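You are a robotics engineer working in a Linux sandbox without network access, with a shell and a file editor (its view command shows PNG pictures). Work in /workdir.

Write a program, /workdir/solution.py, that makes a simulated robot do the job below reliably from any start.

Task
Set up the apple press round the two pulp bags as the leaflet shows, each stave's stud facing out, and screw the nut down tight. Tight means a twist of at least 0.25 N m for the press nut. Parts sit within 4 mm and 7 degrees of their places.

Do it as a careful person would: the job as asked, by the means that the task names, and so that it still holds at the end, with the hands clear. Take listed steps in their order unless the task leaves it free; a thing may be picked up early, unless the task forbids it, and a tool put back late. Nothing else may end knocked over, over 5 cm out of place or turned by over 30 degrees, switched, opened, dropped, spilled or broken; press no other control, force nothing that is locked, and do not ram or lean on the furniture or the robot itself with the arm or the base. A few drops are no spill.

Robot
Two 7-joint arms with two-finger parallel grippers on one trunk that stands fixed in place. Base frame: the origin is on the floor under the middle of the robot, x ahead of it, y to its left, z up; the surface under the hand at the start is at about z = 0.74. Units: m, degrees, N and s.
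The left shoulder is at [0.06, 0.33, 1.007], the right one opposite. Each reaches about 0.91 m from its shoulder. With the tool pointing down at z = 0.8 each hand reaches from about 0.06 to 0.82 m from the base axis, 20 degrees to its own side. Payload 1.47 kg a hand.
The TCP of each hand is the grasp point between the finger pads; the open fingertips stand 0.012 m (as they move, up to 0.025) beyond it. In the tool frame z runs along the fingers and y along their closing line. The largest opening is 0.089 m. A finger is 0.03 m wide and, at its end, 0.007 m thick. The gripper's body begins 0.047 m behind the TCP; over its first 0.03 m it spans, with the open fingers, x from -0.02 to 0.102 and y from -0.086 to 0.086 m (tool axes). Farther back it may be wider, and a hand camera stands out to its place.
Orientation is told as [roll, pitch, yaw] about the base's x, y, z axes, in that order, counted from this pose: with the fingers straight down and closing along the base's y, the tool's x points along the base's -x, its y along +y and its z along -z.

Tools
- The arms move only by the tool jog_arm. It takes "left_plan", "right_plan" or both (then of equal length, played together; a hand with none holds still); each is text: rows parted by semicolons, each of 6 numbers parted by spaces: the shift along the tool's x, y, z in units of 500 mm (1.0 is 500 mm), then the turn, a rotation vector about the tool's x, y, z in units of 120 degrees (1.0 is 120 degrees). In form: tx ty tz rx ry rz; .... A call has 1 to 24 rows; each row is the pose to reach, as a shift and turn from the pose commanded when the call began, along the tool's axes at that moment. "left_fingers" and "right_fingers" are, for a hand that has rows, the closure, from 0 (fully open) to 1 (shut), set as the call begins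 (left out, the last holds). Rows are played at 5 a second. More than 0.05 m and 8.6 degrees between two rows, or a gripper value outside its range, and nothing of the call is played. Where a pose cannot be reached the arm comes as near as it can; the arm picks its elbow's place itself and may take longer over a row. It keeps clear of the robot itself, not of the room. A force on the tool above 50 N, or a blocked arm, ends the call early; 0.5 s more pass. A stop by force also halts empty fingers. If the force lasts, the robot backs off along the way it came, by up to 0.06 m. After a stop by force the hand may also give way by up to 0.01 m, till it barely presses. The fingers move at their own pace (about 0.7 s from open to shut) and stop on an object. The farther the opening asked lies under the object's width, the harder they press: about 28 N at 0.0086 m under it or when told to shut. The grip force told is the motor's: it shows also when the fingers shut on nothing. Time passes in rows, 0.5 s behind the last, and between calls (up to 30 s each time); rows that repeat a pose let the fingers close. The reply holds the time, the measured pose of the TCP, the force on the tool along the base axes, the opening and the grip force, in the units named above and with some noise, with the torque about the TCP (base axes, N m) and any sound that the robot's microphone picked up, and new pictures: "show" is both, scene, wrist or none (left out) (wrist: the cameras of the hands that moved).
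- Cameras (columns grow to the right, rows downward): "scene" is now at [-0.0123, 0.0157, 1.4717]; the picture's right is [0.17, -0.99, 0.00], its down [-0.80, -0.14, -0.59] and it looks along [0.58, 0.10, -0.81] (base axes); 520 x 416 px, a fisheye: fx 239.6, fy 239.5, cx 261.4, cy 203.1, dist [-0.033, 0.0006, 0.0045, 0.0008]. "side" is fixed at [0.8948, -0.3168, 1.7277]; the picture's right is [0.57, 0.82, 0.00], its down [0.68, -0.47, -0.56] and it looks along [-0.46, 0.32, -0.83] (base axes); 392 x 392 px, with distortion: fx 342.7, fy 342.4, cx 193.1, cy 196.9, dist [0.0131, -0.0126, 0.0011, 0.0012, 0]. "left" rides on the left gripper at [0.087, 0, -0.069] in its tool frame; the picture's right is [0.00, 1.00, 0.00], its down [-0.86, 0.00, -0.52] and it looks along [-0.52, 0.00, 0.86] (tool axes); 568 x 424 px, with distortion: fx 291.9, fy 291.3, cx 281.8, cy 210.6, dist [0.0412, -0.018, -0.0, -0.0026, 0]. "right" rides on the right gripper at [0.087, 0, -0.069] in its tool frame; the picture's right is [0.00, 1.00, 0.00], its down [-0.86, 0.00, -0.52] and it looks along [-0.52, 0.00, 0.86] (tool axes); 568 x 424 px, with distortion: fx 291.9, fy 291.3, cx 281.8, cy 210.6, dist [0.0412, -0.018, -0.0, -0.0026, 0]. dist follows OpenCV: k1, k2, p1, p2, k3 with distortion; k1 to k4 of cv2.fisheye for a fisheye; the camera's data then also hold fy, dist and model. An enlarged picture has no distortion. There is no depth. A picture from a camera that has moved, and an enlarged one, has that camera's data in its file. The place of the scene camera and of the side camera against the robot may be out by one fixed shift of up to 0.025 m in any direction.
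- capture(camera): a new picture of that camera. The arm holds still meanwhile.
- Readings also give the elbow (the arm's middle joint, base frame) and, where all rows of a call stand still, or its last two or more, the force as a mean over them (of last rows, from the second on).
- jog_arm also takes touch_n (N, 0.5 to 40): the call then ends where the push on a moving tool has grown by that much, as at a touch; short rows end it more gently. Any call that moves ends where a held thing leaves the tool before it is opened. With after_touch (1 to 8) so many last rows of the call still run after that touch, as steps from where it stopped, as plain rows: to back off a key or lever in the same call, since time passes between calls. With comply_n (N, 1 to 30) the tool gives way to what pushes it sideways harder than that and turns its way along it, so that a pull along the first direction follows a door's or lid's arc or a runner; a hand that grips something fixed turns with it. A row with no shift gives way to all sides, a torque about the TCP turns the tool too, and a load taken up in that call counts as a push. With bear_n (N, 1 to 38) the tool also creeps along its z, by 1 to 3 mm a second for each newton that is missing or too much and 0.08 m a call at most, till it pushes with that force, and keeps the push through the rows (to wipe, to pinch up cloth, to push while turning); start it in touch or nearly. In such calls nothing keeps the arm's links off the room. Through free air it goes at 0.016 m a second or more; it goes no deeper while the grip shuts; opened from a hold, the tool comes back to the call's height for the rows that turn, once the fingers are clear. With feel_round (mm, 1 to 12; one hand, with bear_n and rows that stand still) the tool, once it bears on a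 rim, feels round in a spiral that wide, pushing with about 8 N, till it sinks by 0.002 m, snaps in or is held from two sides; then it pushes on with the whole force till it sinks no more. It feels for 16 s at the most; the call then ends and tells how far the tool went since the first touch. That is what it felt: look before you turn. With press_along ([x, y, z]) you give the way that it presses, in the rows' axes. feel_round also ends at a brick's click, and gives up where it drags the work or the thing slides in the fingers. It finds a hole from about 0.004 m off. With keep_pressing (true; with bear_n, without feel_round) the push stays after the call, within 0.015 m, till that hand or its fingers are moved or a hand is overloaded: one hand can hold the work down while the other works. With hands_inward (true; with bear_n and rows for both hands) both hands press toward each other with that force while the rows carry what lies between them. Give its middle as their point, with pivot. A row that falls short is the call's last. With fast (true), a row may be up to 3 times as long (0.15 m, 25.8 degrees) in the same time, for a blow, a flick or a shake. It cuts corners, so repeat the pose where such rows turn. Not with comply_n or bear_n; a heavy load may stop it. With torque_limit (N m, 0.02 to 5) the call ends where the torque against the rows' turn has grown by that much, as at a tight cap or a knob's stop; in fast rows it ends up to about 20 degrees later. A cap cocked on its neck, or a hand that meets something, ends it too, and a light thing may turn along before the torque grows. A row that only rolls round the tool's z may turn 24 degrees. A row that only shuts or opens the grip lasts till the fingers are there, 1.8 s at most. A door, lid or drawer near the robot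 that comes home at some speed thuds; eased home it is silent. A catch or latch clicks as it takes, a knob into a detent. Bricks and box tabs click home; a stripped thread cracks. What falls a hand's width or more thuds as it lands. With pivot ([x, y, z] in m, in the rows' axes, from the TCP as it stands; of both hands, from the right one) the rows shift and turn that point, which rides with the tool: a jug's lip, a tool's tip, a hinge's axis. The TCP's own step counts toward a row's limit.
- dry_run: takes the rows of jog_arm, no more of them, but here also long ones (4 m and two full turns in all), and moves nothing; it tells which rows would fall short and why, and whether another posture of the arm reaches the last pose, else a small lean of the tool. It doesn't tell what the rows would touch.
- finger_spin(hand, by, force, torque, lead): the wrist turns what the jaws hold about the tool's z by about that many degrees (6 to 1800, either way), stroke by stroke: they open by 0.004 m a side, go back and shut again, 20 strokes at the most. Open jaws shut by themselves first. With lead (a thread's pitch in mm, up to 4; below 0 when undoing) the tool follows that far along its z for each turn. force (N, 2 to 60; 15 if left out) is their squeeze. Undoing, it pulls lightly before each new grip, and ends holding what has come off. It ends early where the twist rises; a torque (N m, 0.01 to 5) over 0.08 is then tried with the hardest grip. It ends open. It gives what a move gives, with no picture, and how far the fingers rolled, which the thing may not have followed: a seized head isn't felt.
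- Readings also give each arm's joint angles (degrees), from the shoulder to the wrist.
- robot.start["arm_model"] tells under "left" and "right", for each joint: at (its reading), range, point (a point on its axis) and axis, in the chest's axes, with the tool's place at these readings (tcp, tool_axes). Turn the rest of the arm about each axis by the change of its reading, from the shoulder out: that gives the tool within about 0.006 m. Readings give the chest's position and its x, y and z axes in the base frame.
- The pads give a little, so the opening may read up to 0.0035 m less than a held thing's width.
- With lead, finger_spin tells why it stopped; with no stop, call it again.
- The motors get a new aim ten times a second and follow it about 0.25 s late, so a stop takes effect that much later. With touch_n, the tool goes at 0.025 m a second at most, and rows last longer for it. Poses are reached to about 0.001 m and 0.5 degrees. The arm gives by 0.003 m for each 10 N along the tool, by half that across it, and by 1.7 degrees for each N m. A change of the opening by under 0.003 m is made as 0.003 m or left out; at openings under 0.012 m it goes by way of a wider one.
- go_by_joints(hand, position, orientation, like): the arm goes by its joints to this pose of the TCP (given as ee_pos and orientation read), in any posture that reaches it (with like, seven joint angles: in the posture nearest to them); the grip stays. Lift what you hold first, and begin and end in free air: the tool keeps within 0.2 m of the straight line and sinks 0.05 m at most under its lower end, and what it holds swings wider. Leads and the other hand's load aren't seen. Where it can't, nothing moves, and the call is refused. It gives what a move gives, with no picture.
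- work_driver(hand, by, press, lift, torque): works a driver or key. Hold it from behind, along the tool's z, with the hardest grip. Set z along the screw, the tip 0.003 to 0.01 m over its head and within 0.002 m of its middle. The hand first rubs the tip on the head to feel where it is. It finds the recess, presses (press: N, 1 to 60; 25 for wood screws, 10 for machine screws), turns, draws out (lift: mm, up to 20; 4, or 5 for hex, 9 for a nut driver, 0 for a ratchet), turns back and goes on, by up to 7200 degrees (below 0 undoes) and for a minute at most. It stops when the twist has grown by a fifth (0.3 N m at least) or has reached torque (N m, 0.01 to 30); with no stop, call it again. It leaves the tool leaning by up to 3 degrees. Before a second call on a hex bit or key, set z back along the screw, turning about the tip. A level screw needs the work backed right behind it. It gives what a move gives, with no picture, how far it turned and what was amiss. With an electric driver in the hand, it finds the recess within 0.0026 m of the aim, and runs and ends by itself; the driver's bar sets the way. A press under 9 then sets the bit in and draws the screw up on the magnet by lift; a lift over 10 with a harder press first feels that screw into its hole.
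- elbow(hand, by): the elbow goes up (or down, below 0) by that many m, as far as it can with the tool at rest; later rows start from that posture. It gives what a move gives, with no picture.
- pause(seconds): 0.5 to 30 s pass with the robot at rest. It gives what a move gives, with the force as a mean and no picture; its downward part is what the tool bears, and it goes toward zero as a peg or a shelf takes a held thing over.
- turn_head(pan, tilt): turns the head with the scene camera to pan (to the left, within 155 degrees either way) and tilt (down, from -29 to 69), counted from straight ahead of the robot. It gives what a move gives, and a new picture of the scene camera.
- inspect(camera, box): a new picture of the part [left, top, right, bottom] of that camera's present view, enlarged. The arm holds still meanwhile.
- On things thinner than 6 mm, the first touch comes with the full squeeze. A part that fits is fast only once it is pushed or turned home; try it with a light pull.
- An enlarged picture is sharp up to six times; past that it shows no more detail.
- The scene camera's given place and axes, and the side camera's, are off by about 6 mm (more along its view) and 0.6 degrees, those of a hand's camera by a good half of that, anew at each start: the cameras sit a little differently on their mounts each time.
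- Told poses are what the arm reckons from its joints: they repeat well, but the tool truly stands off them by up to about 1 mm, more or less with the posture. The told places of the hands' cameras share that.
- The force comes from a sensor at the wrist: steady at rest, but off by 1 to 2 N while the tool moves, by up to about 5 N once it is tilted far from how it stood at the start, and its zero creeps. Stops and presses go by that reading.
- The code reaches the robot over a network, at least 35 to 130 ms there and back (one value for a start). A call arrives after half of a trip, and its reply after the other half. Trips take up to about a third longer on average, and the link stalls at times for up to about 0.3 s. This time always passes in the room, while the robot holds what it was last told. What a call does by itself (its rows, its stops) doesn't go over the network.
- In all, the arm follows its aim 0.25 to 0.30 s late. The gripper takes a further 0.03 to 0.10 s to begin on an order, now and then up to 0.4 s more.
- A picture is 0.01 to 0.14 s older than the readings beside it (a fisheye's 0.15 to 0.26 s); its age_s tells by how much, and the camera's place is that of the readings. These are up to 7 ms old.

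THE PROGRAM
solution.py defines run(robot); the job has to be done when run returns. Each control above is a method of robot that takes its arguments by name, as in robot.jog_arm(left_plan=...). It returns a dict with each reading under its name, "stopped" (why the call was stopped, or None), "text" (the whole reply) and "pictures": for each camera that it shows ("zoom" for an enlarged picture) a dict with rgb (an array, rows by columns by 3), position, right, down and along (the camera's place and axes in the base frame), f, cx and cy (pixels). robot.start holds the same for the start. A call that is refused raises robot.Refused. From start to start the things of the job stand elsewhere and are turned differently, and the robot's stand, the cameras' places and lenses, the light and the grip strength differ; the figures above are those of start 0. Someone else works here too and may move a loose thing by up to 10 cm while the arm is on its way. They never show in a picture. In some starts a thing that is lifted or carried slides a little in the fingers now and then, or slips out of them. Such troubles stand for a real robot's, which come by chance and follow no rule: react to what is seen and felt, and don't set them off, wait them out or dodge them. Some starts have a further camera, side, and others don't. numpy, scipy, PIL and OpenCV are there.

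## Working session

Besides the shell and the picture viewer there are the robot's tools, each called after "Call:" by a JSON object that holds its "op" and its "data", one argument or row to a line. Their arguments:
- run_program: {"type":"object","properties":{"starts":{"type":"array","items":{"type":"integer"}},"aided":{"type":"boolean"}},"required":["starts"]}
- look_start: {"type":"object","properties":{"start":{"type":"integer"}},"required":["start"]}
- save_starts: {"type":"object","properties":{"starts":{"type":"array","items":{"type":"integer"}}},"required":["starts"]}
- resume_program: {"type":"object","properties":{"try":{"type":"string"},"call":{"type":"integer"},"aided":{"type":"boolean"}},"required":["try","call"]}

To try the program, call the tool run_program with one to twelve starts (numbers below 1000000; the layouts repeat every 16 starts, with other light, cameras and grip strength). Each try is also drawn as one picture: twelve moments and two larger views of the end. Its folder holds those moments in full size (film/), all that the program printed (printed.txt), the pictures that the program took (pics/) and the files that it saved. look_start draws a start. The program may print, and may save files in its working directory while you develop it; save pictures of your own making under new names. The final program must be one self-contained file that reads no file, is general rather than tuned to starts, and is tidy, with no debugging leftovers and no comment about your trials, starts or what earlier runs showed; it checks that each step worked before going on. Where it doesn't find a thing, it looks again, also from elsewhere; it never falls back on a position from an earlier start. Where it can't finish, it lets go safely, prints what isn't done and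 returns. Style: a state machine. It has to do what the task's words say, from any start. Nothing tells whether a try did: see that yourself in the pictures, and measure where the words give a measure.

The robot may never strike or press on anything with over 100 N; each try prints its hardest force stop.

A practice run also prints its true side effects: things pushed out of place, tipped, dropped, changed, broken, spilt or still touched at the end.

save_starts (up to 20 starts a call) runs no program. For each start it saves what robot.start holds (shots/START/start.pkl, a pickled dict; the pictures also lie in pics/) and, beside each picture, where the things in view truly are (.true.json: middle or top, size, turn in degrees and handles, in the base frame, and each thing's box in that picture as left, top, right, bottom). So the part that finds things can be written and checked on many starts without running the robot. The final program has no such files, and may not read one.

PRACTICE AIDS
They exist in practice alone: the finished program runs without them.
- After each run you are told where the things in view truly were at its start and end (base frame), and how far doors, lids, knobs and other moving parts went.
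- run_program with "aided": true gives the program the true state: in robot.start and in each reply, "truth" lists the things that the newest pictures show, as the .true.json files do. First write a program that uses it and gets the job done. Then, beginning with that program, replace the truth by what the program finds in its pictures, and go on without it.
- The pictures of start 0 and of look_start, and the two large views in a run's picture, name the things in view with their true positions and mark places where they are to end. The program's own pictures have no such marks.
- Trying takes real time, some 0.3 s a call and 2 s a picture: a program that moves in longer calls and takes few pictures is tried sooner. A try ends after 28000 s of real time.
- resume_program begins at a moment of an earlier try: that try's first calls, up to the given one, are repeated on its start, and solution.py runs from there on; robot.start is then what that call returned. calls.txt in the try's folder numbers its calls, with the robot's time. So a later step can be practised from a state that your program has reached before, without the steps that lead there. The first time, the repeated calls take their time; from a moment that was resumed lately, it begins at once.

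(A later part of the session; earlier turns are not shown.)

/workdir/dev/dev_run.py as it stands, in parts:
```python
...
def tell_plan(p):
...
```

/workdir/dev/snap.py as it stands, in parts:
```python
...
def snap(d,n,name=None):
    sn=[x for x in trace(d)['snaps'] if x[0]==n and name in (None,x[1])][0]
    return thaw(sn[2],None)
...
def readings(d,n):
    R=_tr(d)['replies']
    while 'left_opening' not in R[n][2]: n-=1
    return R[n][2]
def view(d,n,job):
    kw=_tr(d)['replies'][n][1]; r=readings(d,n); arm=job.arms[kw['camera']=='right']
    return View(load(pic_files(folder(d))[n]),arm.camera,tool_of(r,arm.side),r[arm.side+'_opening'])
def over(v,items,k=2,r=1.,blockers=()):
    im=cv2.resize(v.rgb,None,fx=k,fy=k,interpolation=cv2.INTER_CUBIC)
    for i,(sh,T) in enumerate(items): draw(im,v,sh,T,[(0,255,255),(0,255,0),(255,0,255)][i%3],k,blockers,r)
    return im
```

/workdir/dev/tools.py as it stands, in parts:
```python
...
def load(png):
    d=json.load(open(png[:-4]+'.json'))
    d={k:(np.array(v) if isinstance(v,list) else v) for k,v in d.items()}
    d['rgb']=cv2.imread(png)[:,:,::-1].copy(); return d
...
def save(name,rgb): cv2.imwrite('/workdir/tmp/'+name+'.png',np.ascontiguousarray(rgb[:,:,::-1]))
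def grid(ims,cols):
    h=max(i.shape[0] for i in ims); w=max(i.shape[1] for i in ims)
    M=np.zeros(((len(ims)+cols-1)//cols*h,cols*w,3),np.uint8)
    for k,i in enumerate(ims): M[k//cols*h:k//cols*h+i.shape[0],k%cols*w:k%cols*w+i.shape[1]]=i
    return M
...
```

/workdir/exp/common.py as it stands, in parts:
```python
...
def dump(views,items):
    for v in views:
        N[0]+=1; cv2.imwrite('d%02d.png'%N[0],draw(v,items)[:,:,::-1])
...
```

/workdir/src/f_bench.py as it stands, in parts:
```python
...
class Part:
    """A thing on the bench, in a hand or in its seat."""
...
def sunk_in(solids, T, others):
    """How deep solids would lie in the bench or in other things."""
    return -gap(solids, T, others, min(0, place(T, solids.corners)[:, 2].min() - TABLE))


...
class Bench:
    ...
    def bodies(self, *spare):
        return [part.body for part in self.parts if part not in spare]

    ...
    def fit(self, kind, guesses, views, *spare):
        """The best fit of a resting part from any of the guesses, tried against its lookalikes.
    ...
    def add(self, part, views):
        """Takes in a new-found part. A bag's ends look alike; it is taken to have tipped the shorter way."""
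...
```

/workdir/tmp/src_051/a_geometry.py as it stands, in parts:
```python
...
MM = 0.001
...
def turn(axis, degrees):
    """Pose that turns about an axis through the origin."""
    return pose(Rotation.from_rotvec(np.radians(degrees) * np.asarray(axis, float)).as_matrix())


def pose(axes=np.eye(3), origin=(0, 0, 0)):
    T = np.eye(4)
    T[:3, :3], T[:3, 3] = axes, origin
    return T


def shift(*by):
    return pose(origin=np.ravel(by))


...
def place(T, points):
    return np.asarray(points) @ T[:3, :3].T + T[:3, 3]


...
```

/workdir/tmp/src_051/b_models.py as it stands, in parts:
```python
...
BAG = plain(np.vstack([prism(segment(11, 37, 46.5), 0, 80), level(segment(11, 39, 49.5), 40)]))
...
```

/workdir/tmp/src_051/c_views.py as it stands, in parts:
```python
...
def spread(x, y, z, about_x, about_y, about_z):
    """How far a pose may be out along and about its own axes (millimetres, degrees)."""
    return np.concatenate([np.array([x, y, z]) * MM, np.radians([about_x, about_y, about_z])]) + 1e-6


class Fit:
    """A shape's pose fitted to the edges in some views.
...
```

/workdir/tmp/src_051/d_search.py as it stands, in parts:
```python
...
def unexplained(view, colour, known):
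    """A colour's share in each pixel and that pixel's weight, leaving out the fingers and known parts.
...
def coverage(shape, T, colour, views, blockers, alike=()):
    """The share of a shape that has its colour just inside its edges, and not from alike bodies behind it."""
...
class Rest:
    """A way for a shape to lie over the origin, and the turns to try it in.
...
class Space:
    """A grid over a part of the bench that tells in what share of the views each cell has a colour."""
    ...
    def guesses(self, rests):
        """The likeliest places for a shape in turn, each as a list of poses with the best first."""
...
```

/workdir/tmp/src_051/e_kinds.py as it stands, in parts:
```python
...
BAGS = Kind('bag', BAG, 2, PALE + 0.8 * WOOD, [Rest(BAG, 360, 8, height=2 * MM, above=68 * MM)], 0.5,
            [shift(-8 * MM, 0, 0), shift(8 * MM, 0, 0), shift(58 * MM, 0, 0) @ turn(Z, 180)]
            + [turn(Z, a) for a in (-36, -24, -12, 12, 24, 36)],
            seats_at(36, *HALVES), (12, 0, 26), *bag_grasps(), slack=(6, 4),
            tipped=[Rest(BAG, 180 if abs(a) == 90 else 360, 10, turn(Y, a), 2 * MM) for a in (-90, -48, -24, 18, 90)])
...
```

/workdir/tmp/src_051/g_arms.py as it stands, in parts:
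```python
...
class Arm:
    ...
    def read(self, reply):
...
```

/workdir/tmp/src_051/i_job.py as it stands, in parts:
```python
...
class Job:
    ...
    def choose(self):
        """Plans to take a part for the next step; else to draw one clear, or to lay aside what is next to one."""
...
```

View /workdir/runs/054_start600/film.png

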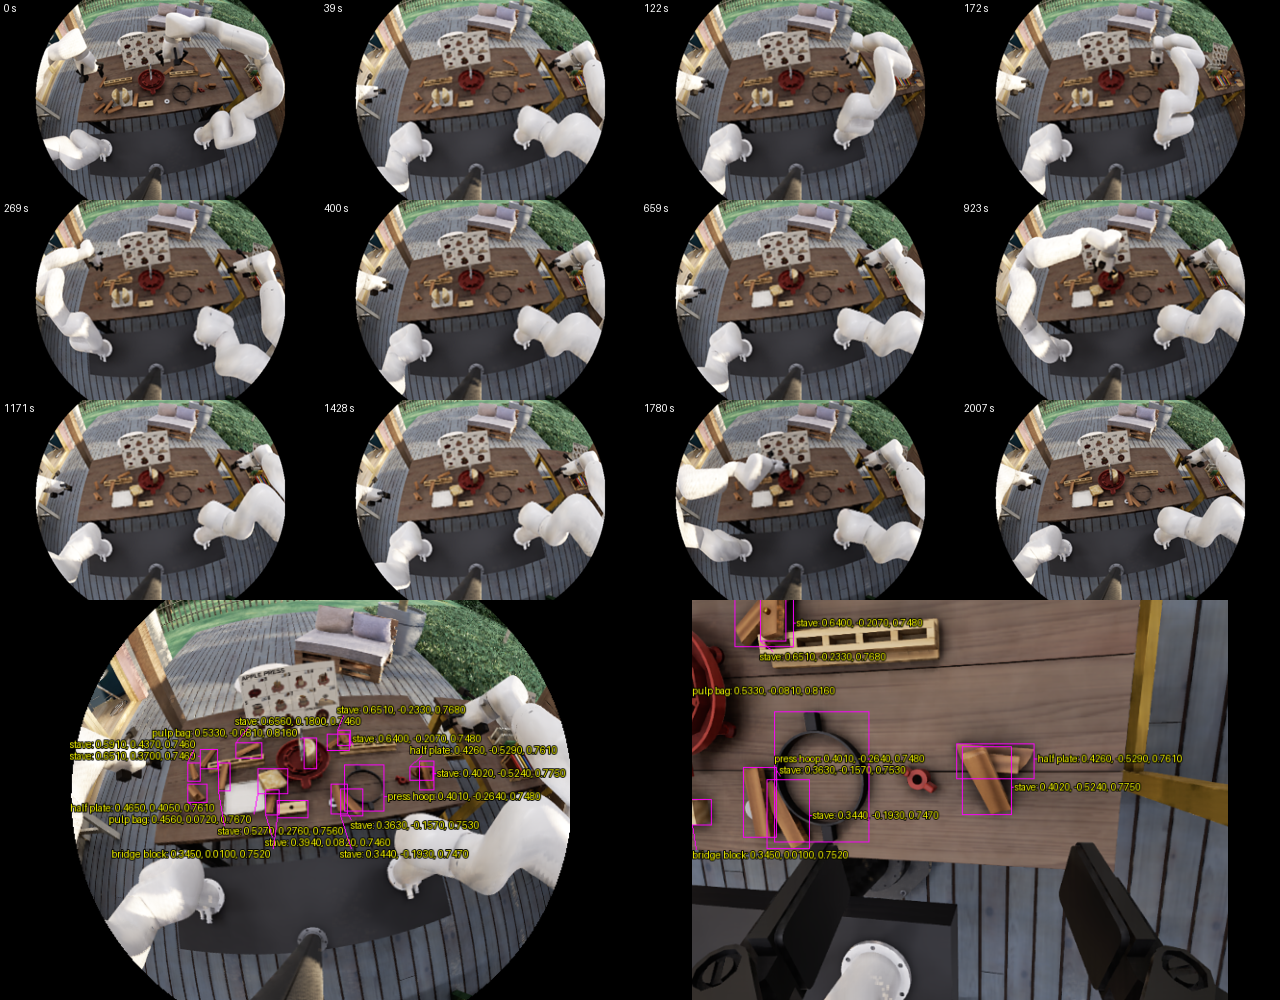

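```bash
cd /workdir; python3 dev/pics.py 054_start600 244 253 255 257 260 262 cols=3; python3 dev/calls.py 054_start600 243 249 | cut -c1-220; cat src/d_search.py
```

```text
243 go_by r t 518.1 rows 1  [448.7 143.  883.1] [  0.  -10.1 179.9] F [0.  0.  0.3] M [0.02 0.01 0.  ] w 0.048 
244 inspect right
245 jog_a r t 522.8 rows 15 {'touch_n': 6} [448.6 143.6 822.2] [  -0.1  -10.1 -179.6] F [ 0.  -0.4  0.2] M [ 0.07  0.01 -0.01] w 0.048 
246 jog_a r t 524.4 rows 1 {'right_fingers': 1.0} [448.6 143.8 822.2] [  -0.1  -10.1 -179.6] F [-0.2 -0.5  0.6] M [ 0.07 -0.02 -0.01] w 0.0372 
247 jog_a r t 525.9 rows 10  [447.9 143.3 923.1] [  -0.4   -9.8 -179.7] F [ 0.  -0.5  0.1] M [ 0.06  0.03 -0.02] w 0.0 stopped in row 6 (right hand): the held thing left the tool;
248 pause r t 527.0 rows 1 {'seconds': 0.5} [447.9 143.2 922.7] [  -0.3  -10.  -179.6] F [ 0.  -0.3  0.3] M [ 0.05  0.01 -0.01] w 0.0 
249 go_by r t 529.4 rows 1  [ 433.4 -439.1 1084.1] [-10.8  17.2 176. ] F [ 0.2 -0.3 -0.2] M [0.06 0.03 0.01] w 0.0 


# ---------------------------------------------------------------- finding things by their colours

WOOD, PALE, RED, WHITE, GREY = np.eye(5, dtype=np.float32)
CELL = 4 * MM


def tones(rgb, glare=0.0):
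    """Redness, yellowness and lightness on a log scale; `glare` undoes how a camera flattens bright colours."""
    rgb = np.clip(rgb, 0, 255)
    red, green, blue = np.moveaxis(np.log(rgb + 6) - glare * np.log(1 - rgb / 262), -1, 0)
    return np.stack([red - green, green - blue, (red + green + blue) / 3])


def commonest_colour(views):
    """The bench's colour as these views show most of it."""
    spots = np.mgrid[0.3:0.7:0.01, -0.55:0.55:0.01, TABLE:TABLE + 0.5].reshape(3, -1).T
    found = np.vstack([sample(view.smooth, view.project(spots[view.shows(spots)])[0][None])[0] for view in views])
    hues, near = tones(found)[:2].T, np.full(len(found), True)
    for within in (0.12, 0.08):
        near = np.linalg.norm(hues - np.median(hues[near], 0), axis=1) < within
    return np.median(found[near], 0)


def relative_tones(view, rgb, glare=0.0):
    """Tones of rows of pixels against the bench's commonest colour."""
    return tones(rgb, glare) - tones(view.camera.bench_colour, glare)[:, None, None]


def bare_bench(view):
    """The bench's colour round each pixel, in sun or shade: a median of the pixels nearby that may be bench.

    The other pixels' votes cancel out, but for a few that go to the commonest colour. An enlarged picture
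    may be full of wooden parts, so nothing there counts as bench that is as yellow as they are.
    """
    scale = max(view.pose[2, 3] - TABLE, 0.1) / (6 * MM * view.f)
    cells = cv2.resize(view.smooth, None, fx=scale, fy=scale, interpolation=cv2.INTER_AREA)
    red, yellow, light = relative_tones(view, cells)
    yellowest = 0.04 if view.f > 1.05 * view.camera.f else 0.22
    is_bench = (abs(red - 0.3 * yellow) < 0.06) & (abs(light - 3 * yellow) < 0.45)
    is_bench &= (yellow > -0.22) & (yellow < yellowest)
    others = np.resize([*[[0] * 3, [255] * 3] * 3, view.camera.bench_colour], cells.shape)
    votes = np.where(is_bench[..., None], cells, others).round().astype(np.uint8)
    return cv2.resize(np.float32(cv2.medianBlur(votes, 33)), view.size.tolist())


def silhouette(view, solids, T, grow):
    mask = np.zeros(view.size[::-1], np.uint8)
    for piece in solids.pieces:
        corners, depth = view.project(place(T, piece))
        if (depth > 0.01).any():
            cv2.fillConvexPoly(mask, cv2.convexHull(corners[depth > 0.01].round().astype(np.int32)), 1)
    return cv2.dilate(mask, np.ones((2 * grow + 1,) * 2)) > 0


@functools.lru_cache(20)
def colours(view):
    """How much each pixel looks like each colour."""
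    def ramp(x, start, end):
        return np.clip((x - start) / (end - start), 0, 1)
    bench = bare_bench(view)
    red, yellow, _ = tones(view.smooth, 0.2) - tones(bench, 0.2)
    wood = (ramp(yellow + 0.6 * red, 0.115, 0.215) * ramp(red - 0.45 * yellow, -0.25, -0.15)
            * ramp(red - yellow, 0.35, 0.2))
    red, yellow, light = tones(view.smooth) - tones(bench)
    pale = ramp(light, -0.2, 0.1) * ramp(red, 0.01, -0.05) * ramp(yellow - red, 0.025, 0.085)
    white = ramp(light, -0.3, 0.0) * ramp(red + yellow, -0.08, -0.16)
    grey = ramp(red + yellow, -0.08, -0.22) * ramp(light, 0.2, 0.0)
    return np.dstack([wood, pale, ramp(red - yellow, 0.15, 0.4), white, grey]).astype(np.float16)


def unexplained(view, colour, known):
    """A colour's share in each pixel and that pixel's weight, leaving out the fingers and known parts.

    Grey counts in thin lines only.
    """
    maps = colours(view).astype(np.float32)
    share = np.minimum(maps @ colour, 1)
    weight = np.float32(~silhouette(view, fingers(whole_mm(view.opening)), view.tool, 4))
    if colour is GREY:
        share = cv2.morphologyEx(share, cv2.MORPH_TOPHAT, np.ones((int(view.f / 12),) * 2))
    for part in known:
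        mask = silhouette(view, *part.body, 1)
        weight[mask] *= np.clip(1 - maps[mask] @ (part.kind.colour > 0), 0, 1)
    return np.dstack([share * weight, weight])


def coverage(shape, T, colour, views, blockers, alike=()):
    """The share of a shape that has its colour just inside its edges, and not from alike bodies behind it."""
    points, found = place(T, shape.points - 2 * MM * unit(shape.normals + shape.others)), []
    for view in views:
        seen = points[view.shows(points, 3, blockers)]
        columns, rows = view.project(seen)[0].round().astype(int).T
        own = view.shows(2 * seen - view.pose[:3, 3], 3, alike)
        found += list(np.minimum(colours(view)[rows, columns] @ colour, 1) * own)
    return sum(found) / (len(found) + 1)


class Rest:
    """A way for a shape to lie over the origin, and the turns to try it in.

    The part of the shape that tells it best lies higher than `above` and at an x under `before`.
    """

    def __init__(self, shape, span, step, tipped=np.eye(4), height=0.0, above=0.0, before=1.0):
        middle, lowest = place(tipped, shape.middle), place(tipped, shape.corners)[:, 2].min()
        self.shape, self.pose = shape, shift(-middle[0], -middle[1], height - lowest) @ tipped
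        self.yaws, self.above, self.before = np.arange(0, span, step) - span // 2, above, before

    def probes(self):
        """Some points inside the shape, and some a little outside that it seldom covers from above."""
        points = self.shape.scatter(20000, 8 * MM)
        points = points[(place(self.pose, points)[:, 2] > self.above) & (points[:, 0] < self.before)]
        distance = self.shape.distance(points)
        inside, outside = points[distance < -0.5 * MM], points[(distance > 3 * MM) & (distance < 8 * MM)][:600]
        eyes = place(inverse(self.pose), level(circle(0.25, 8, 22), 0.45))
        covered = np.mean([self.shape.hides(eye, 2 * outside - eye) for eye in eyes], 0)
        return place(self.pose, inside[:48]), place(self.pose, outside[covered < 0.55][:64])


class Space:
    """A grid over a part of the bench that tells in what share of the views each cell has a colour."""

    def __init__(self, views, low, high, colour, known):
        self.low = np.array([*low, TABLE])
        self.size = np.ceil(np.subtract(high, low) / CELL).astype(int)
        self.maps = [(view, unexplained(view, colour, known)) for view in views]
        self.layers = {}

    def layer(self, k):
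        if k not in self.layers:
            grid = np.array([[0, CELL, self.low[0]], [CELL, 0, self.low[1]], [0, 0, TABLE + k * CELL], [0, 0, 1]])
            total = sum(cv2.warpPerspective(maps, view.lens @ inverse(view.pose)[:3] @ grid, self.size[::-1].tolist(),
                                            flags=cv2.INTER_LINEAR | cv2.WARP_INVERSE_MAP) for view, maps in self.maps)
            self.layers[k] = total[..., 0] / (total[..., 1] + 0.5)
        return self.layers[k]

    def likeness(self, inside, outside):
        """For each place on the bench, how full of the colour the inside probes are and how free the others."""
        edge = int(abs(np.vstack([inside, outside])).max() / CELL) + 2
        shares = np.zeros((2, *self.size + 2 * edge), np.float32)
        for share, points in zip(shares, (inside, outside)):
            for i, j, k in np.round(points / CELL).astype(int):
                share[edge - i:, edge - j:][:self.size[0], :self.size[1]] += self.layer(k)
            share /= len(points)
        return (shares[0] ** 2 * (1 - shares[1]))[edge:-edge, edge:-edge]

    def guesses(self, rests):
        """The likeliest places for a shape in turn, each as a list of poses with the best first."""
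        stances = [turn(Z, yaw) @ rest.pose for rest in rests for yaw in rest.yaws]
        maps, best = np.empty((len(stances), *self.size), np.float16), 0
        for k, (rest, yaw) in enumerate((rest, yaw) for rest in rests for yaw in rest.yaws):
            maps[k] = likeness = self.likeness(*(turned(points, yaw) for points in rest.probes))
            best = np.maximum(best, likeness)
        peaks = np.argwhere((best == ndimage.maximum_filter(best, 5)) & (best > 0.05))
        for peak in sorted(peaks, key=lambda peak: -best[tuple(peak)]):
            corner = np.maximum(peak - 2, 0)
            near = maps[:, corner[0]:peak[0] + 3, corner[1]:peak[1] + 3]
            poses = []
            for k in np.argsort(-near.max((1, 2)))[:12]:
                cell = corner + np.unravel_index(near[k].argmax(), near[k].shape)
                poses.append(shift(self.low + [*cell * CELL, 0]) @ stances[k])
            yield poses


def best_views(views, point, count):
    """The views that show a point largest and nearest to their middle."""
    def merit(view):
        x = place(inverse(view.pose), point)
        return view.f * x[2] / (x @ x)
    return sorted((view for view in views if view.shows(point[None])[0]), key=merit, reverse=True)[:count]
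```

View /workdir/tmp/a.png

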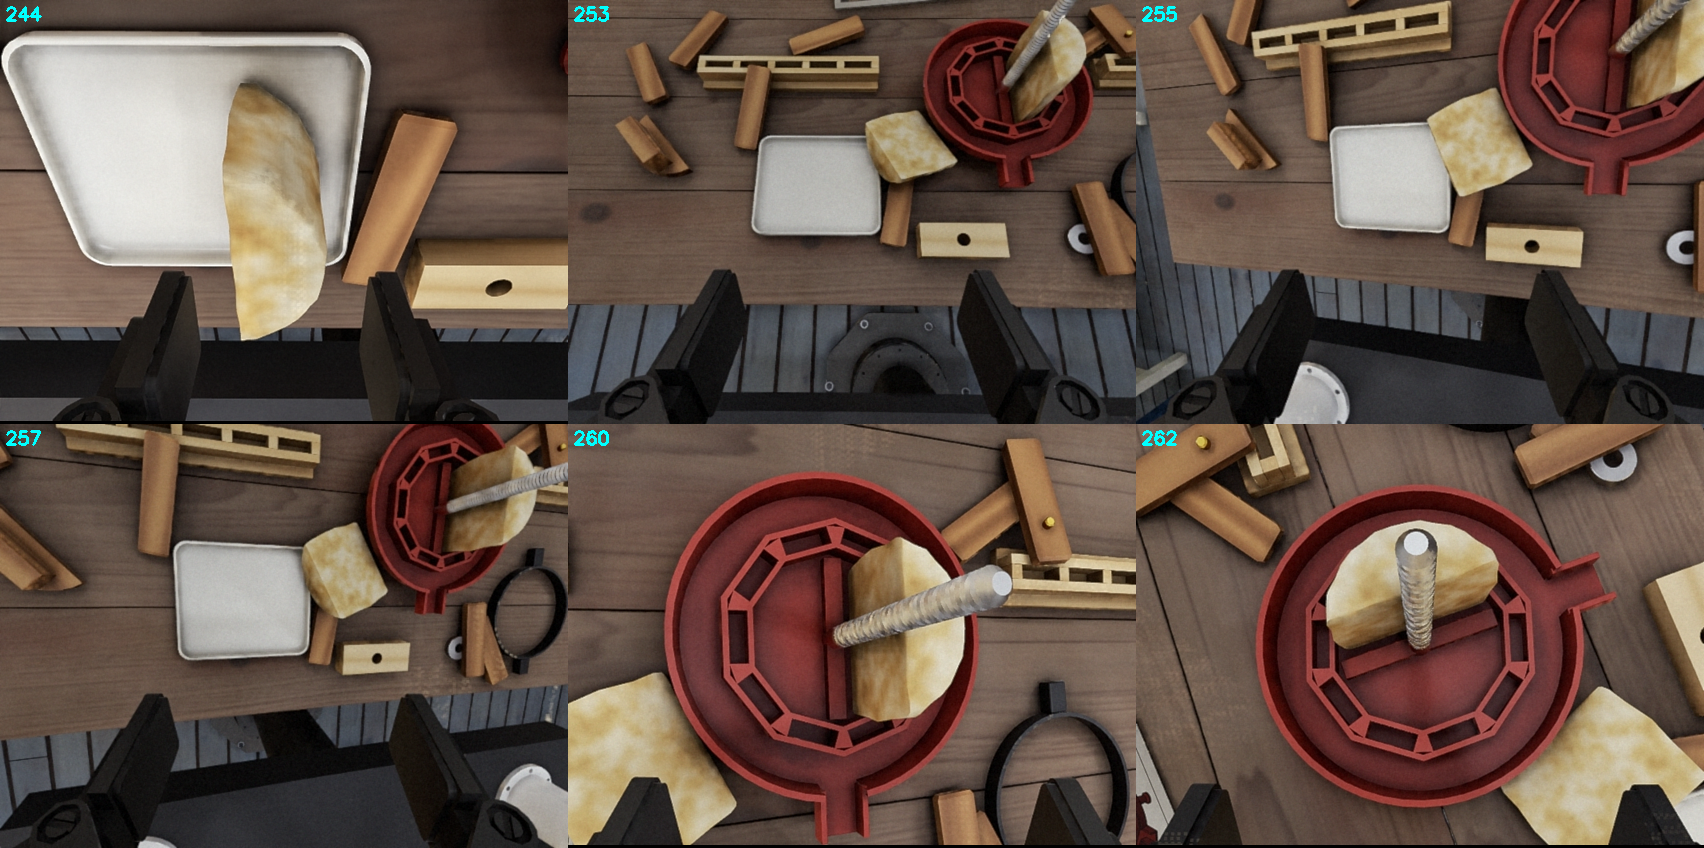

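```bash
cd /workdir; cat > tmp/q.py <<'E'
exec(open('dev/snap.py').read())
import time
d='054_start600'
job=snap(d,248,'survey'); b=job.bench
vs=[view(d,n,job) for n in (253,255,257)]
spot=job.unsure_spot
print(spot, [p.kind.name for p in b.parts])
space=Space(vs,spot[:2]-.24,spot[:2]+.24,BAGS.colour,b.parts)
ims=[]
for k,poses in enumerate(itertools.islice(space.guesses(BAGS.tipped),4)):
    t0=time.time()
    f=b.fit(BAGS,poses[:12],vs)
    print(k,place(poses[0],BAG.middle)*1000,poses[0][:3,0],poses[0][:3,2],'->',place(f.pose,BAG.middle)*1000,f.pose[:3,0],f.pose[:3,2],round(f.quality,2),round(f.cover,2),time.time()-t0)
    if k==0: ims=[over(v,[(BAG,poses[0]),(BAG,f.pose)],k=2)[100:600,300:1000] for v in vs]
save('a',grid(ims,3))
E
python3 tmp/q.py
```

```text
[0.42 0.14 0.88] ['press base', 'leaflet', 'rack', 'rack', 'bag', 'tray', 'bridge', 'hoop', 'nut', 'half plate', 'stave', 'stave', 'stave', 'stave', 'stave', 'stave', 'stave', 'half plate', 'stave', 'stave', 'stave', 'washer']
0 [471.81  78.6  761.5 ] [ 0.  0. -1.] [0.87 0.5  0.  ] -> [467.68  77.14 758.1 ] [-0.07  0.01 -1.  ] [ 0.98  0.19 -0.07] 0.25 0.87 0.25079798698425293
1 [447.81  66.6  783.26] [0.58 0.33 0.74] [-0.64 -0.37  0.67] -> [451.42  67.26 761.69] [-0.03  0.03 -1.  ] [0.35 0.94 0.01] 0.25 0.83 0.23012495040893555
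2 [443.81  82.6  783.26] [-0.23  0.63  0.74] [ 0.25 -0.7   0.67] -> [452.88  73.53 762.8 ] [-0.   -0.07 -1.  ] [ 0.78 -0.63  0.04] 0.24 0.84 0.2265310287475586
```

View /workdir/tmp/a.png

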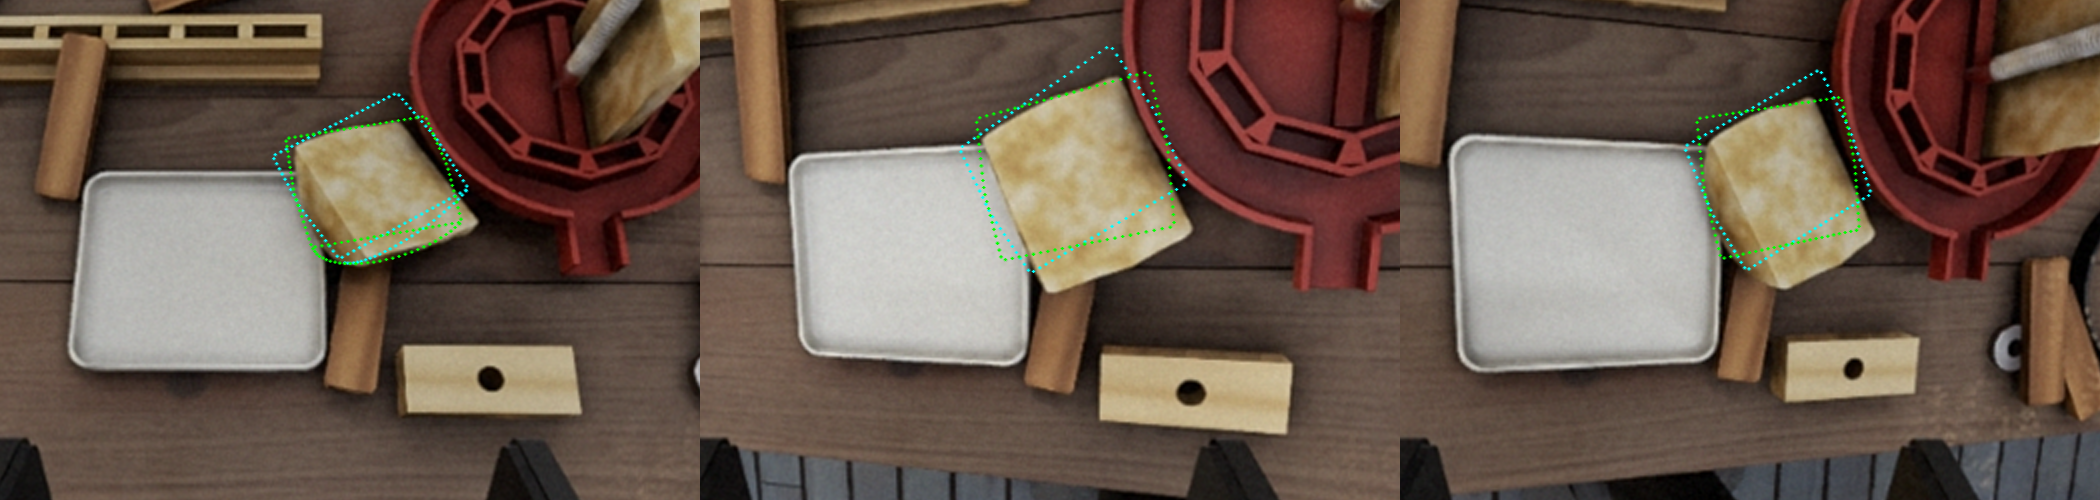

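```bash
cd /workdir; cat > tmp/q.py <<'E'
exec(open('dev/snap.py').read())
import time
d='054_start600'
job=snap(d,248,'survey'); b=job.bench
vs=[view(d,n,job) for n in (253,255,257)]
spot=job.unsure_spot
space=Space(vs,spot[:2]-.24,spot[:2]+.24,BAGS.colour,b.parts)
ims=[]
rests=[Rest(BAG,360,10,turn(Y,p)@turn(Z,r),2*MM) for r in (-40,-20,0,20,40) for p in (90,75)]
t0=time.time()
for k,poses in enumerate(itertools.islice(space.guesses(rests),3)):
    print('t',time.time()-t0)
    for T in poses:
        f=Fit(BAG,T,vs,spread(8,6,6,6,10,12),(6,4,2.5,1.5),b.bodies())
        print('   ',place(T,BAG.middle)*1000,T[:3,0],T[:3,2],'->',place(f.pose,BAG.middle)*1000,f.pose[:3,0],f.pose[:3,2],round(f.quality,2))
    f=b.fit(BAGS,poses[:12],vs)
    print(k,place(f.pose,BAG.middle)*1000,f.pose[:3,0],f.pose[:3,2],round(f.quality,2),round(f.cover,2),time.time()-t0)
    if k==0: ims=[over(v,[(BAG,poses[0]),(BAG,f.pose)],k=2)[100:600,300:1000] for v in vs]
save('a',grid(ims,3))
E
python3 tmp/q.py
```

```text
t 0.4006624221801758
    [467.81  82.6  769.26] [ 0.24  0.09 -0.97] [0.91 0.33 0.26] -> [466.42  81.68 772.39] [ 0.25  0.08 -0.96] [0.9  0.34 0.27] 0.28
    [459.81  78.6  769.26] [ 0.2  -0.17 -0.97] [ 0.74 -0.62  0.26] -> [460.62  77.27 770.53] [ 0.22 -0.21 -0.95] [ 0.75 -0.59  0.31] 0.26
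    [471.81  74.6  770.87] [ 0.35 -0.24 -0.91] [0.91 0.33 0.26] -> [471.42  73.36 765.99] [ 0.35 -0.29 -0.89] [0.9  0.37 0.23] 0.3
    [459.81  74.6  769.26] [ 0.13 -0.22 -0.97] [ 0.48 -0.84  0.26] -> [461.7   72.42 765.62] [ 0.19 -0.25 -0.95] [ 0.41 -0.86  0.31] 0.37
    [475.81  78.6  770.87] [ 0.34 -0.24 -0.91] [ 0.   -0.97  0.26] -> [474.02  78.19 768.31] [ 0.37 -0.22 -0.9 ] [ 0.02 -0.97  0.25] 0.25
    [467.81  78.6  769.26] [ 0.25  0.04 -0.97] [0.95 0.17 0.26] -> [467.36  78.02 766.62] [ 0.26 -0.01 -0.96] [0.95 0.18 0.26] 0.21
    [467.81  90.6  770.87] [ 0.18  0.38 -0.91] [0.95 0.17 0.26] -> [468.14  88.7  765.78] [ 0.15  0.34 -0.93] [0.96 0.19 0.22] 0.24
    [463.81  82.6  769.26] [-0.04 -0.25 -0.97] [-0.17 -0.95  0.26] -> [464.59  83.04 768.61] [-0.02 -0.25 -0.97] [-0.16 -0.96  0.25] 0.22
    [471.81  74.6  763.22] [ 0.12 -0.32 -0.94] [0.94 0.34 0.  ] -> [472.38  70.48 760.65] [ 0.19 -0.44 -0.88] [0.93 0.36 0.02] 0.37
    [467.81  74.6  770.87] [ 0.38 -0.17 -0.91] [0.84 0.48 0.26] -> [465.54  74.03 767.23] [ 0.31 -0.19 -0.93] [0.87 0.45 0.19] 0.34
    [471.81  78.6  769.26] [-0.22 -0.13 -0.97] [-0.84 -0.48  0.26] -> [471.79  77.43 765.22] [-0.2  -0.11 -0.97] [-0.82 -0.52  0.22] 0.27
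    [475.81  78.6  770.87] [-0.04 -0.42 -0.91] [-0.84 -0.48  0.26] -> [478.44  76.15 762.94] [ 0.14 -0.41 -0.9 ] [-0.86 -0.5   0.1 ] 0.31
0 [468.14  88.7  765.78] [ 0.15  0.34 -0.93] [0.96 0.19 0.22] 0.24 0.81 0.7954776287078857
```

View /workdir/tmp/a.png

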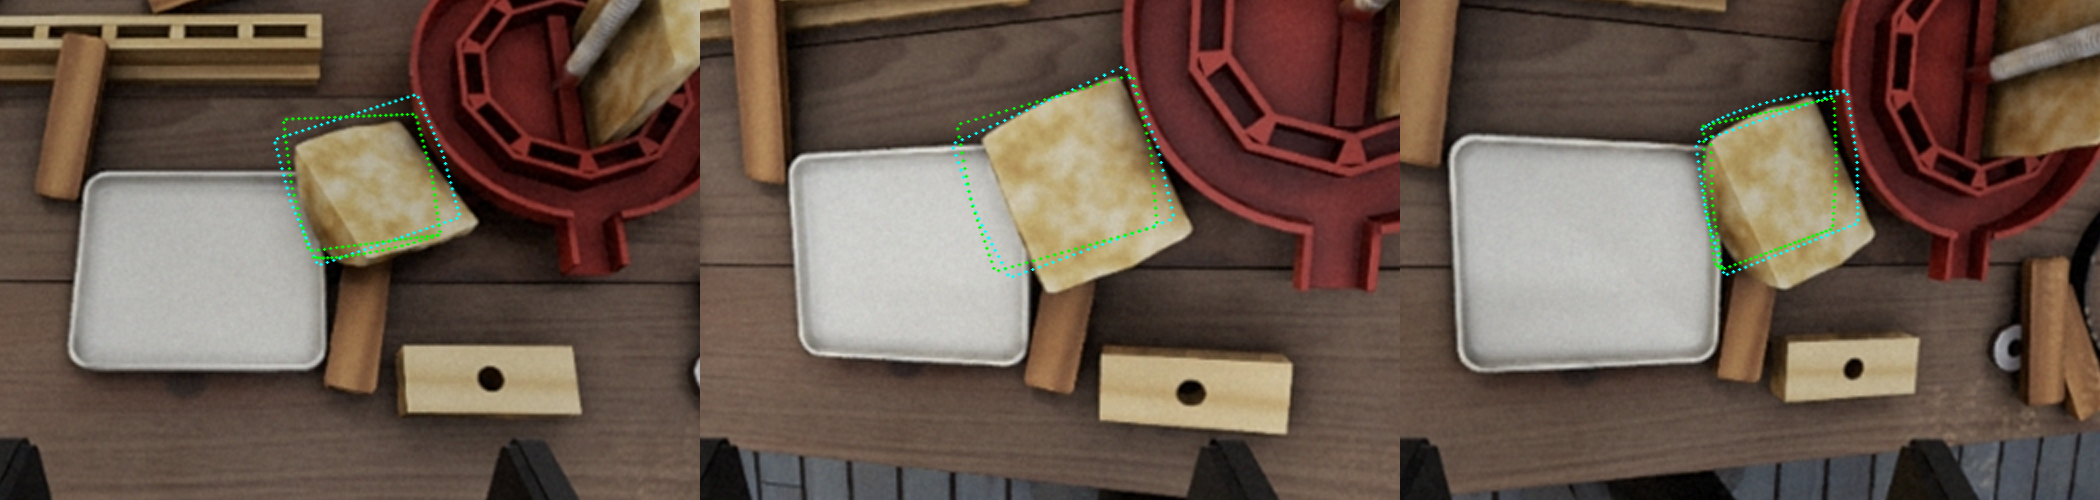

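```bash
cd /workdir; cat > tmp/q.py <<'E'
exec(open('dev/snap.py').read())
import time
from scipy.spatial.transform import Rotation as Ro
d='054_start600'
job=snap(d,248,'survey'); b=job.bench
vs=[view(d,n,job) for n in (253,255,257)]
rng=np.random.default_rng(0); R=[]
t0=time.time()
while time.time()-t0<20:
    T=turn(Z,rng.uniform(0,360))@turn(Y,90+rng.uniform(-35,35))@turn(Z,rng.uniform(-45,45))
    T=shift(np.array([.456,.072,.767])+rng.normal(0,.004,3)-place(T,BAG.middle))@T
    f=Fit(BAG,T,vs,spread(8,6,6,6,10,12),(6,4,2.5,1.5),b.bodies()); R.append(f)
R.sort(key=lambda f:-f.quality); print(len(R))
for f in R[:6]:
    for _ in range(2): f=Fit(BAG,f.pose,vs,spread(8,6,6,6,10,12),(6,4,2.5,1.5),b.bodies())
    print(place(f.pose,BAG.middle)*1000,f.pose[:3,0],f.pose[:3,1],f.pose[:3,2],round(f.quality,2),coverage(BAG,f.pose,BAGS.colour,vs,b.bodies()),sunk_in(BAG,f.pose,b.bodies())*1000)
f=R[0]; pickle.dump(f.pose,open('tmp/bagT.pkl','wb'))
ims=[over(v,[(BAG,f.pose)],k=2)[100:600,300:1000] for v in vs]
for v in vs:
    u=unexplained(v,BAGS.colour,b.parts); im=np.dstack([u[...,0],u[...,0],1-u[...,1]])*255
    ims.append(cv2.resize(im.astype(np.uint8),None,fx=2,fy=2)[100:600,300:1000])
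save('a',grid(ims,3))
E
python3 tmp/q.py
```

```text
1601
[456.04  73.14 766.95] [-0.26  0.15 -0.95] [ 0.89  0.43 -0.18] [ 0.38 -0.89 -0.24] 0.79 0.9749588 0.657545493235552
[456.03  73.16 767.01] [-0.26  0.15 -0.95] [-0.89 -0.43  0.18] [-0.38  0.89  0.24] 0.79 0.97465336 0.6098428830238132
[456.03  73.14 766.97] [-0.26  0.15 -0.95] [ 0.89  0.43 -0.18] [ 0.38 -0.89 -0.24] 0.79 0.9749588 0.6419481871851596
[456.04  73.14 766.98] [-0.26  0.15 -0.95] [ 0.89  0.43 -0.18] [ 0.38 -0.89 -0.24] 0.79 0.97465324 0.6327870151457832
[456.03  73.15 767.  ] [-0.26  0.15 -0.95] [ 0.89  0.43 -0.18] [ 0.38 -0.89 -0.24] 0.79 0.9749588 0.61679263946237
[456.03  73.13 766.98] [-0.26  0.14 -0.95] [ 0.89  0.43 -0.18] [ 0.38 -0.89 -0.24] 0.79 0.9749588 0.6299253342527886
```

View /workdir/tmp/a.png

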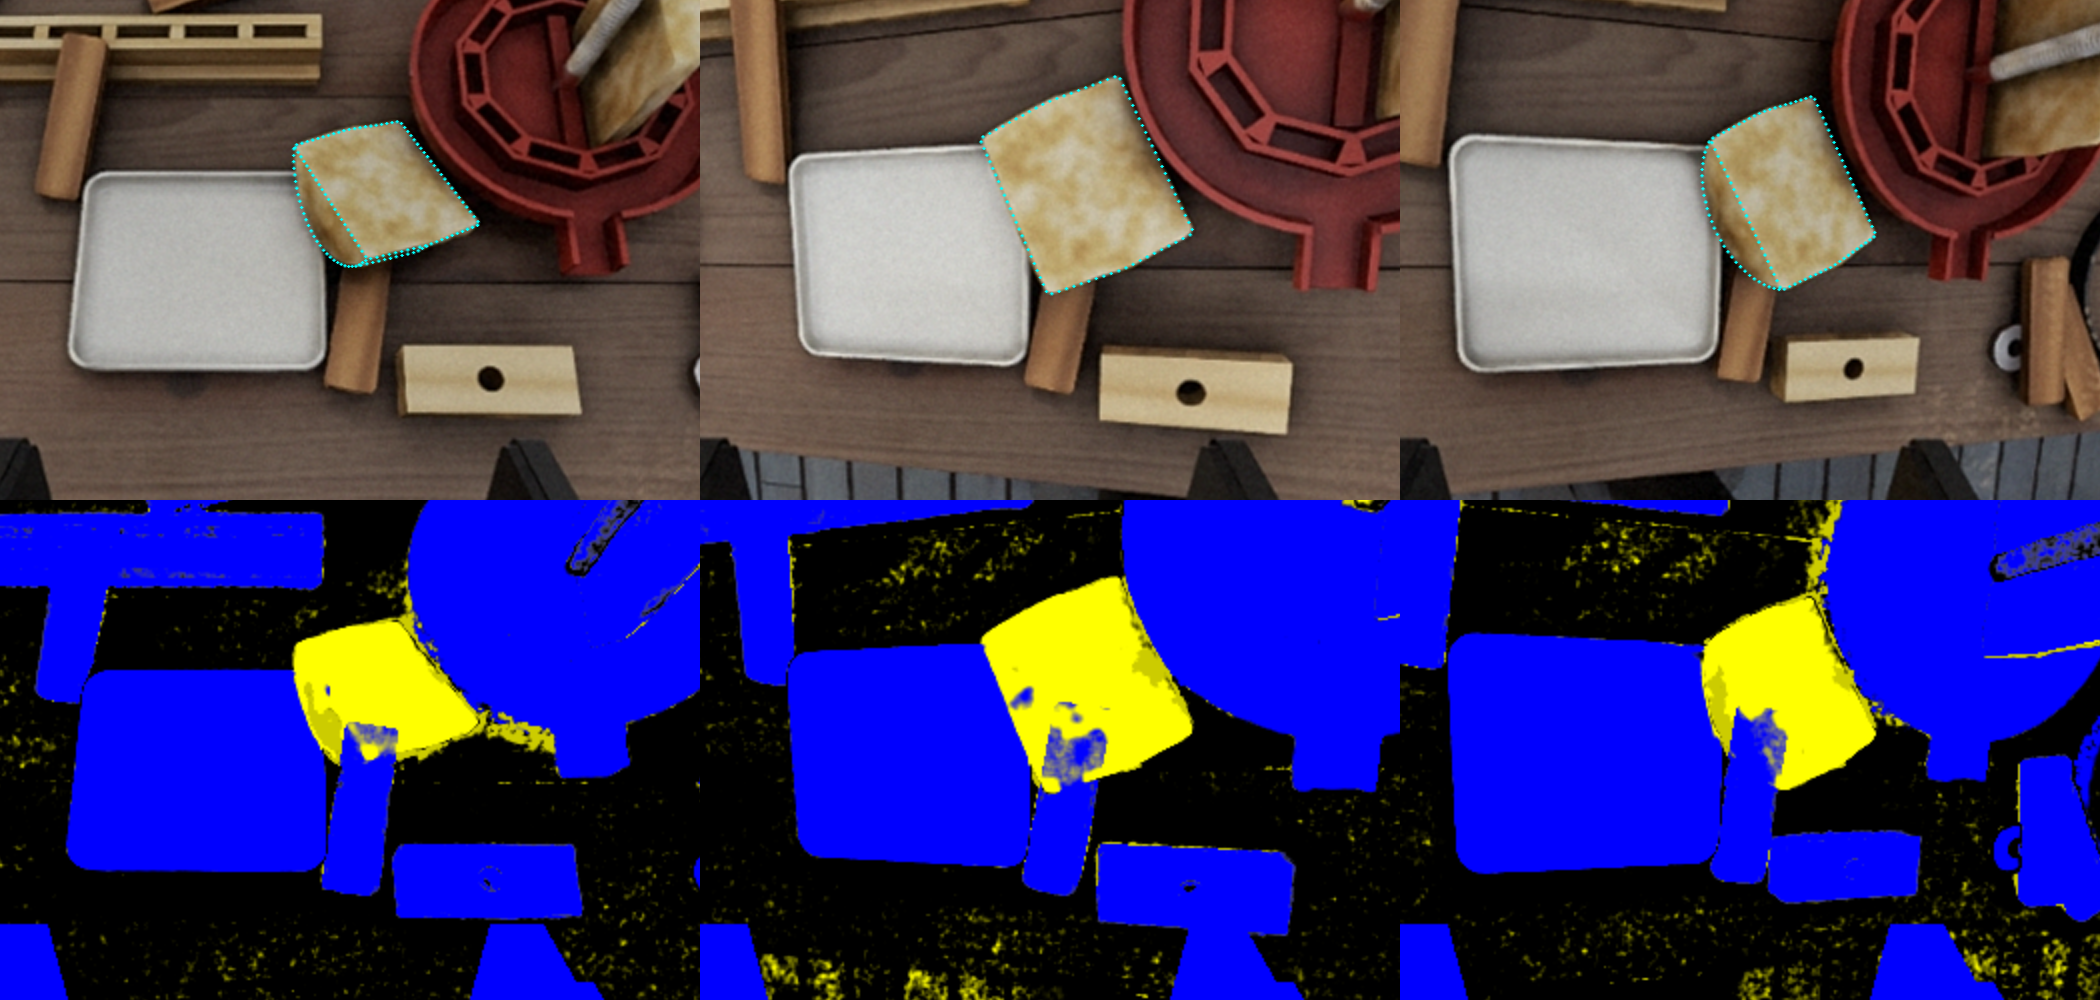

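```bash
cd /workdir; grep -l "SETBACK the bag left" runs/*/log.txt | tr '\n' ' '; echo; ls -d runs/0[3-5]* | wc -l; cat runs/0[3-5]*/log.txt | grep "SETBACK.*left the" | sort | uniq -c; sed -n 1,60p src/a_geometry.py; grep -n "def sample" -A8 src/c_views.py; grep -n "def project" -A10 src/c_views.py; cat > tmp/q.py <<'E'
exec(open('dev/snap.py').read())
import time
d='054_start600'
job=snap(d,258,'survey'); b=job.bench
vs=[view(d,n,job) for n in (253,255,257)]
for a in job.arms: a.read(readings(d,257))
b.add(Part(BAGS,pickle.load(open('tmp/bagT.pkl','rb'))),vs)
t0=time.time()
print(job.choose(), tell_plan(job.plan), time.time()-t0)
E
python3 tmp/q.py
```

```text
runs/038_start305/log.txt runs/048_start401/log.txt runs/053_start607/log.txt runs/054_start600/log.txt 
122
      3    SETBACK the bag left the left hand
      1    SETBACK the bag left the right hand
      1    SETBACK the bridge left the right hand
      3    SETBACK the half plate left the left hand
      2    SETBACK the half plate left the right hand
      1    SETBACK the hoop left the left hand
      3    SETBACK the hoop left the right hand
      1    SETBACK the left arm was stopped (stopped in row 6 (left hand): the held thing left the tool; the commanded pose is now the measured one)
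      1    SETBACK the left arm was stopped (stopped in row 8 (left hand): the held thing left the tool; the commanded pose is now the measured one)
      4    SETBACK the nut left the left hand
      1    SETBACK the nut left the right hand
     10    SETBACK the stave left the left hand
      8    SETBACK the stave left the right hand
      3    SETBACK the washer left the left hand
"""Sets up the apple press: bags, ten staves, hoop, half plates, bridge, washer and nut.

Parts are found by colour in the hand cameras' pictures and measured by fitting the edges of their
models. Lying staves are passed from hand to hand to stand them up. Lengths are in metres, angles
in degrees unless named otherwise, and poses are 4 x 4 matrices in the base frame.
"""
import collections
import contextlib
import enum
import functools
import itertools

import cv2
import numpy as np
from scipy import ndimage
from scipy.spatial import ConvexHull
from scipy.spatial.transform import Rotation

MM = 0.001
X, Y, Z = np.eye(3)
TABLE = 0.74
EVEN_STEPS = 1.2207440846 ** -np.arange(1, 4)


# ---------------------------------------------------------------- poses

def turn(axis, degrees):
    """Pose that turns about an axis through the origin."""
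    return pose(Rotation.from_rotvec(np.radians(degrees) * np.asarray(axis, float)).as_matrix())


def pose(axes=np.eye(3), origin=(0, 0, 0)):
    T = np.eye(4)
    T[:3, :3], T[:3, 3] = axes, origin
    return T


def shift(*by):
    return pose(origin=np.ravel(by))


def frame(origin, y, z):
    """Pose with the given z axis and a y axis as near to y as can be."""
    z = unit(z)
    x = unit(np.cross(y, z))
    return pose(np.column_stack([x, np.cross(z, x), z]), origin)


def twist(x):
    """Pose from a shift and a rotation vector in radians."""
    return pose(Rotation.from_rotvec(x[3:]).as_matrix(), x[:3])


def untwist(T):
    return np.concatenate([T[:3, 3], Rotation.from_matrix(T[:3, :3]).as_rotvec()])


def inverse(T):
    return pose(T[:3, :3].T, -T[:3, :3].T @ T[:3, 3])

76:def sample(image, pixels):
77-    pixels = pixels.astype(np.float32)
78-    return cv2.remap(image, pixels[..., 0], pixels[..., 1], cv2.INTER_LINEAR,
79-                     borderMode=cv2.BORDER_REPLICATE)
80-
81-
82-def find_edges(view, pixels, along, reach):
83-    """For each pixel, the offset across `along` to the best edge within reach, and its contrast."""
84-    step = max(0.5, reach / 10)
56:    def project(self, points):
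57-        """Pixels and depths of points in the base frame."""
58-        q = place(inverse(self.pose), points)
59-        return q[..., :2] / np.maximum(q[..., 2:], 1e-3) * self.f + self.centre, q[..., 2]
60-
61-    def frames(self, points, border):
62-        pixels, depth = self.project(points)
63-        return (depth > 0.02) & (pixels > border).all(-1) & (pixels < self.size - 1 - border).all(-1)
64-
65-    def shows(self, points, border=3, blockers=()):
66-        """Which points are in the picture, and not behind the own fingers or a blocker."""Traceback (most recent call last):
  File "/workdir/tmp/q.py", line 9, in <module>
    print(job.choose(), tell_plan(job.plan), time.time()-t0)
          ~~~~~~~~~~^^
  File "/workdir/dev/dev_run.py", line 104, in state
    SNAPS.append((tap.n, name, freeze(self)))
                  ^^^^^
AttributeError: 'NoneType' object has no attribute 'n'
```

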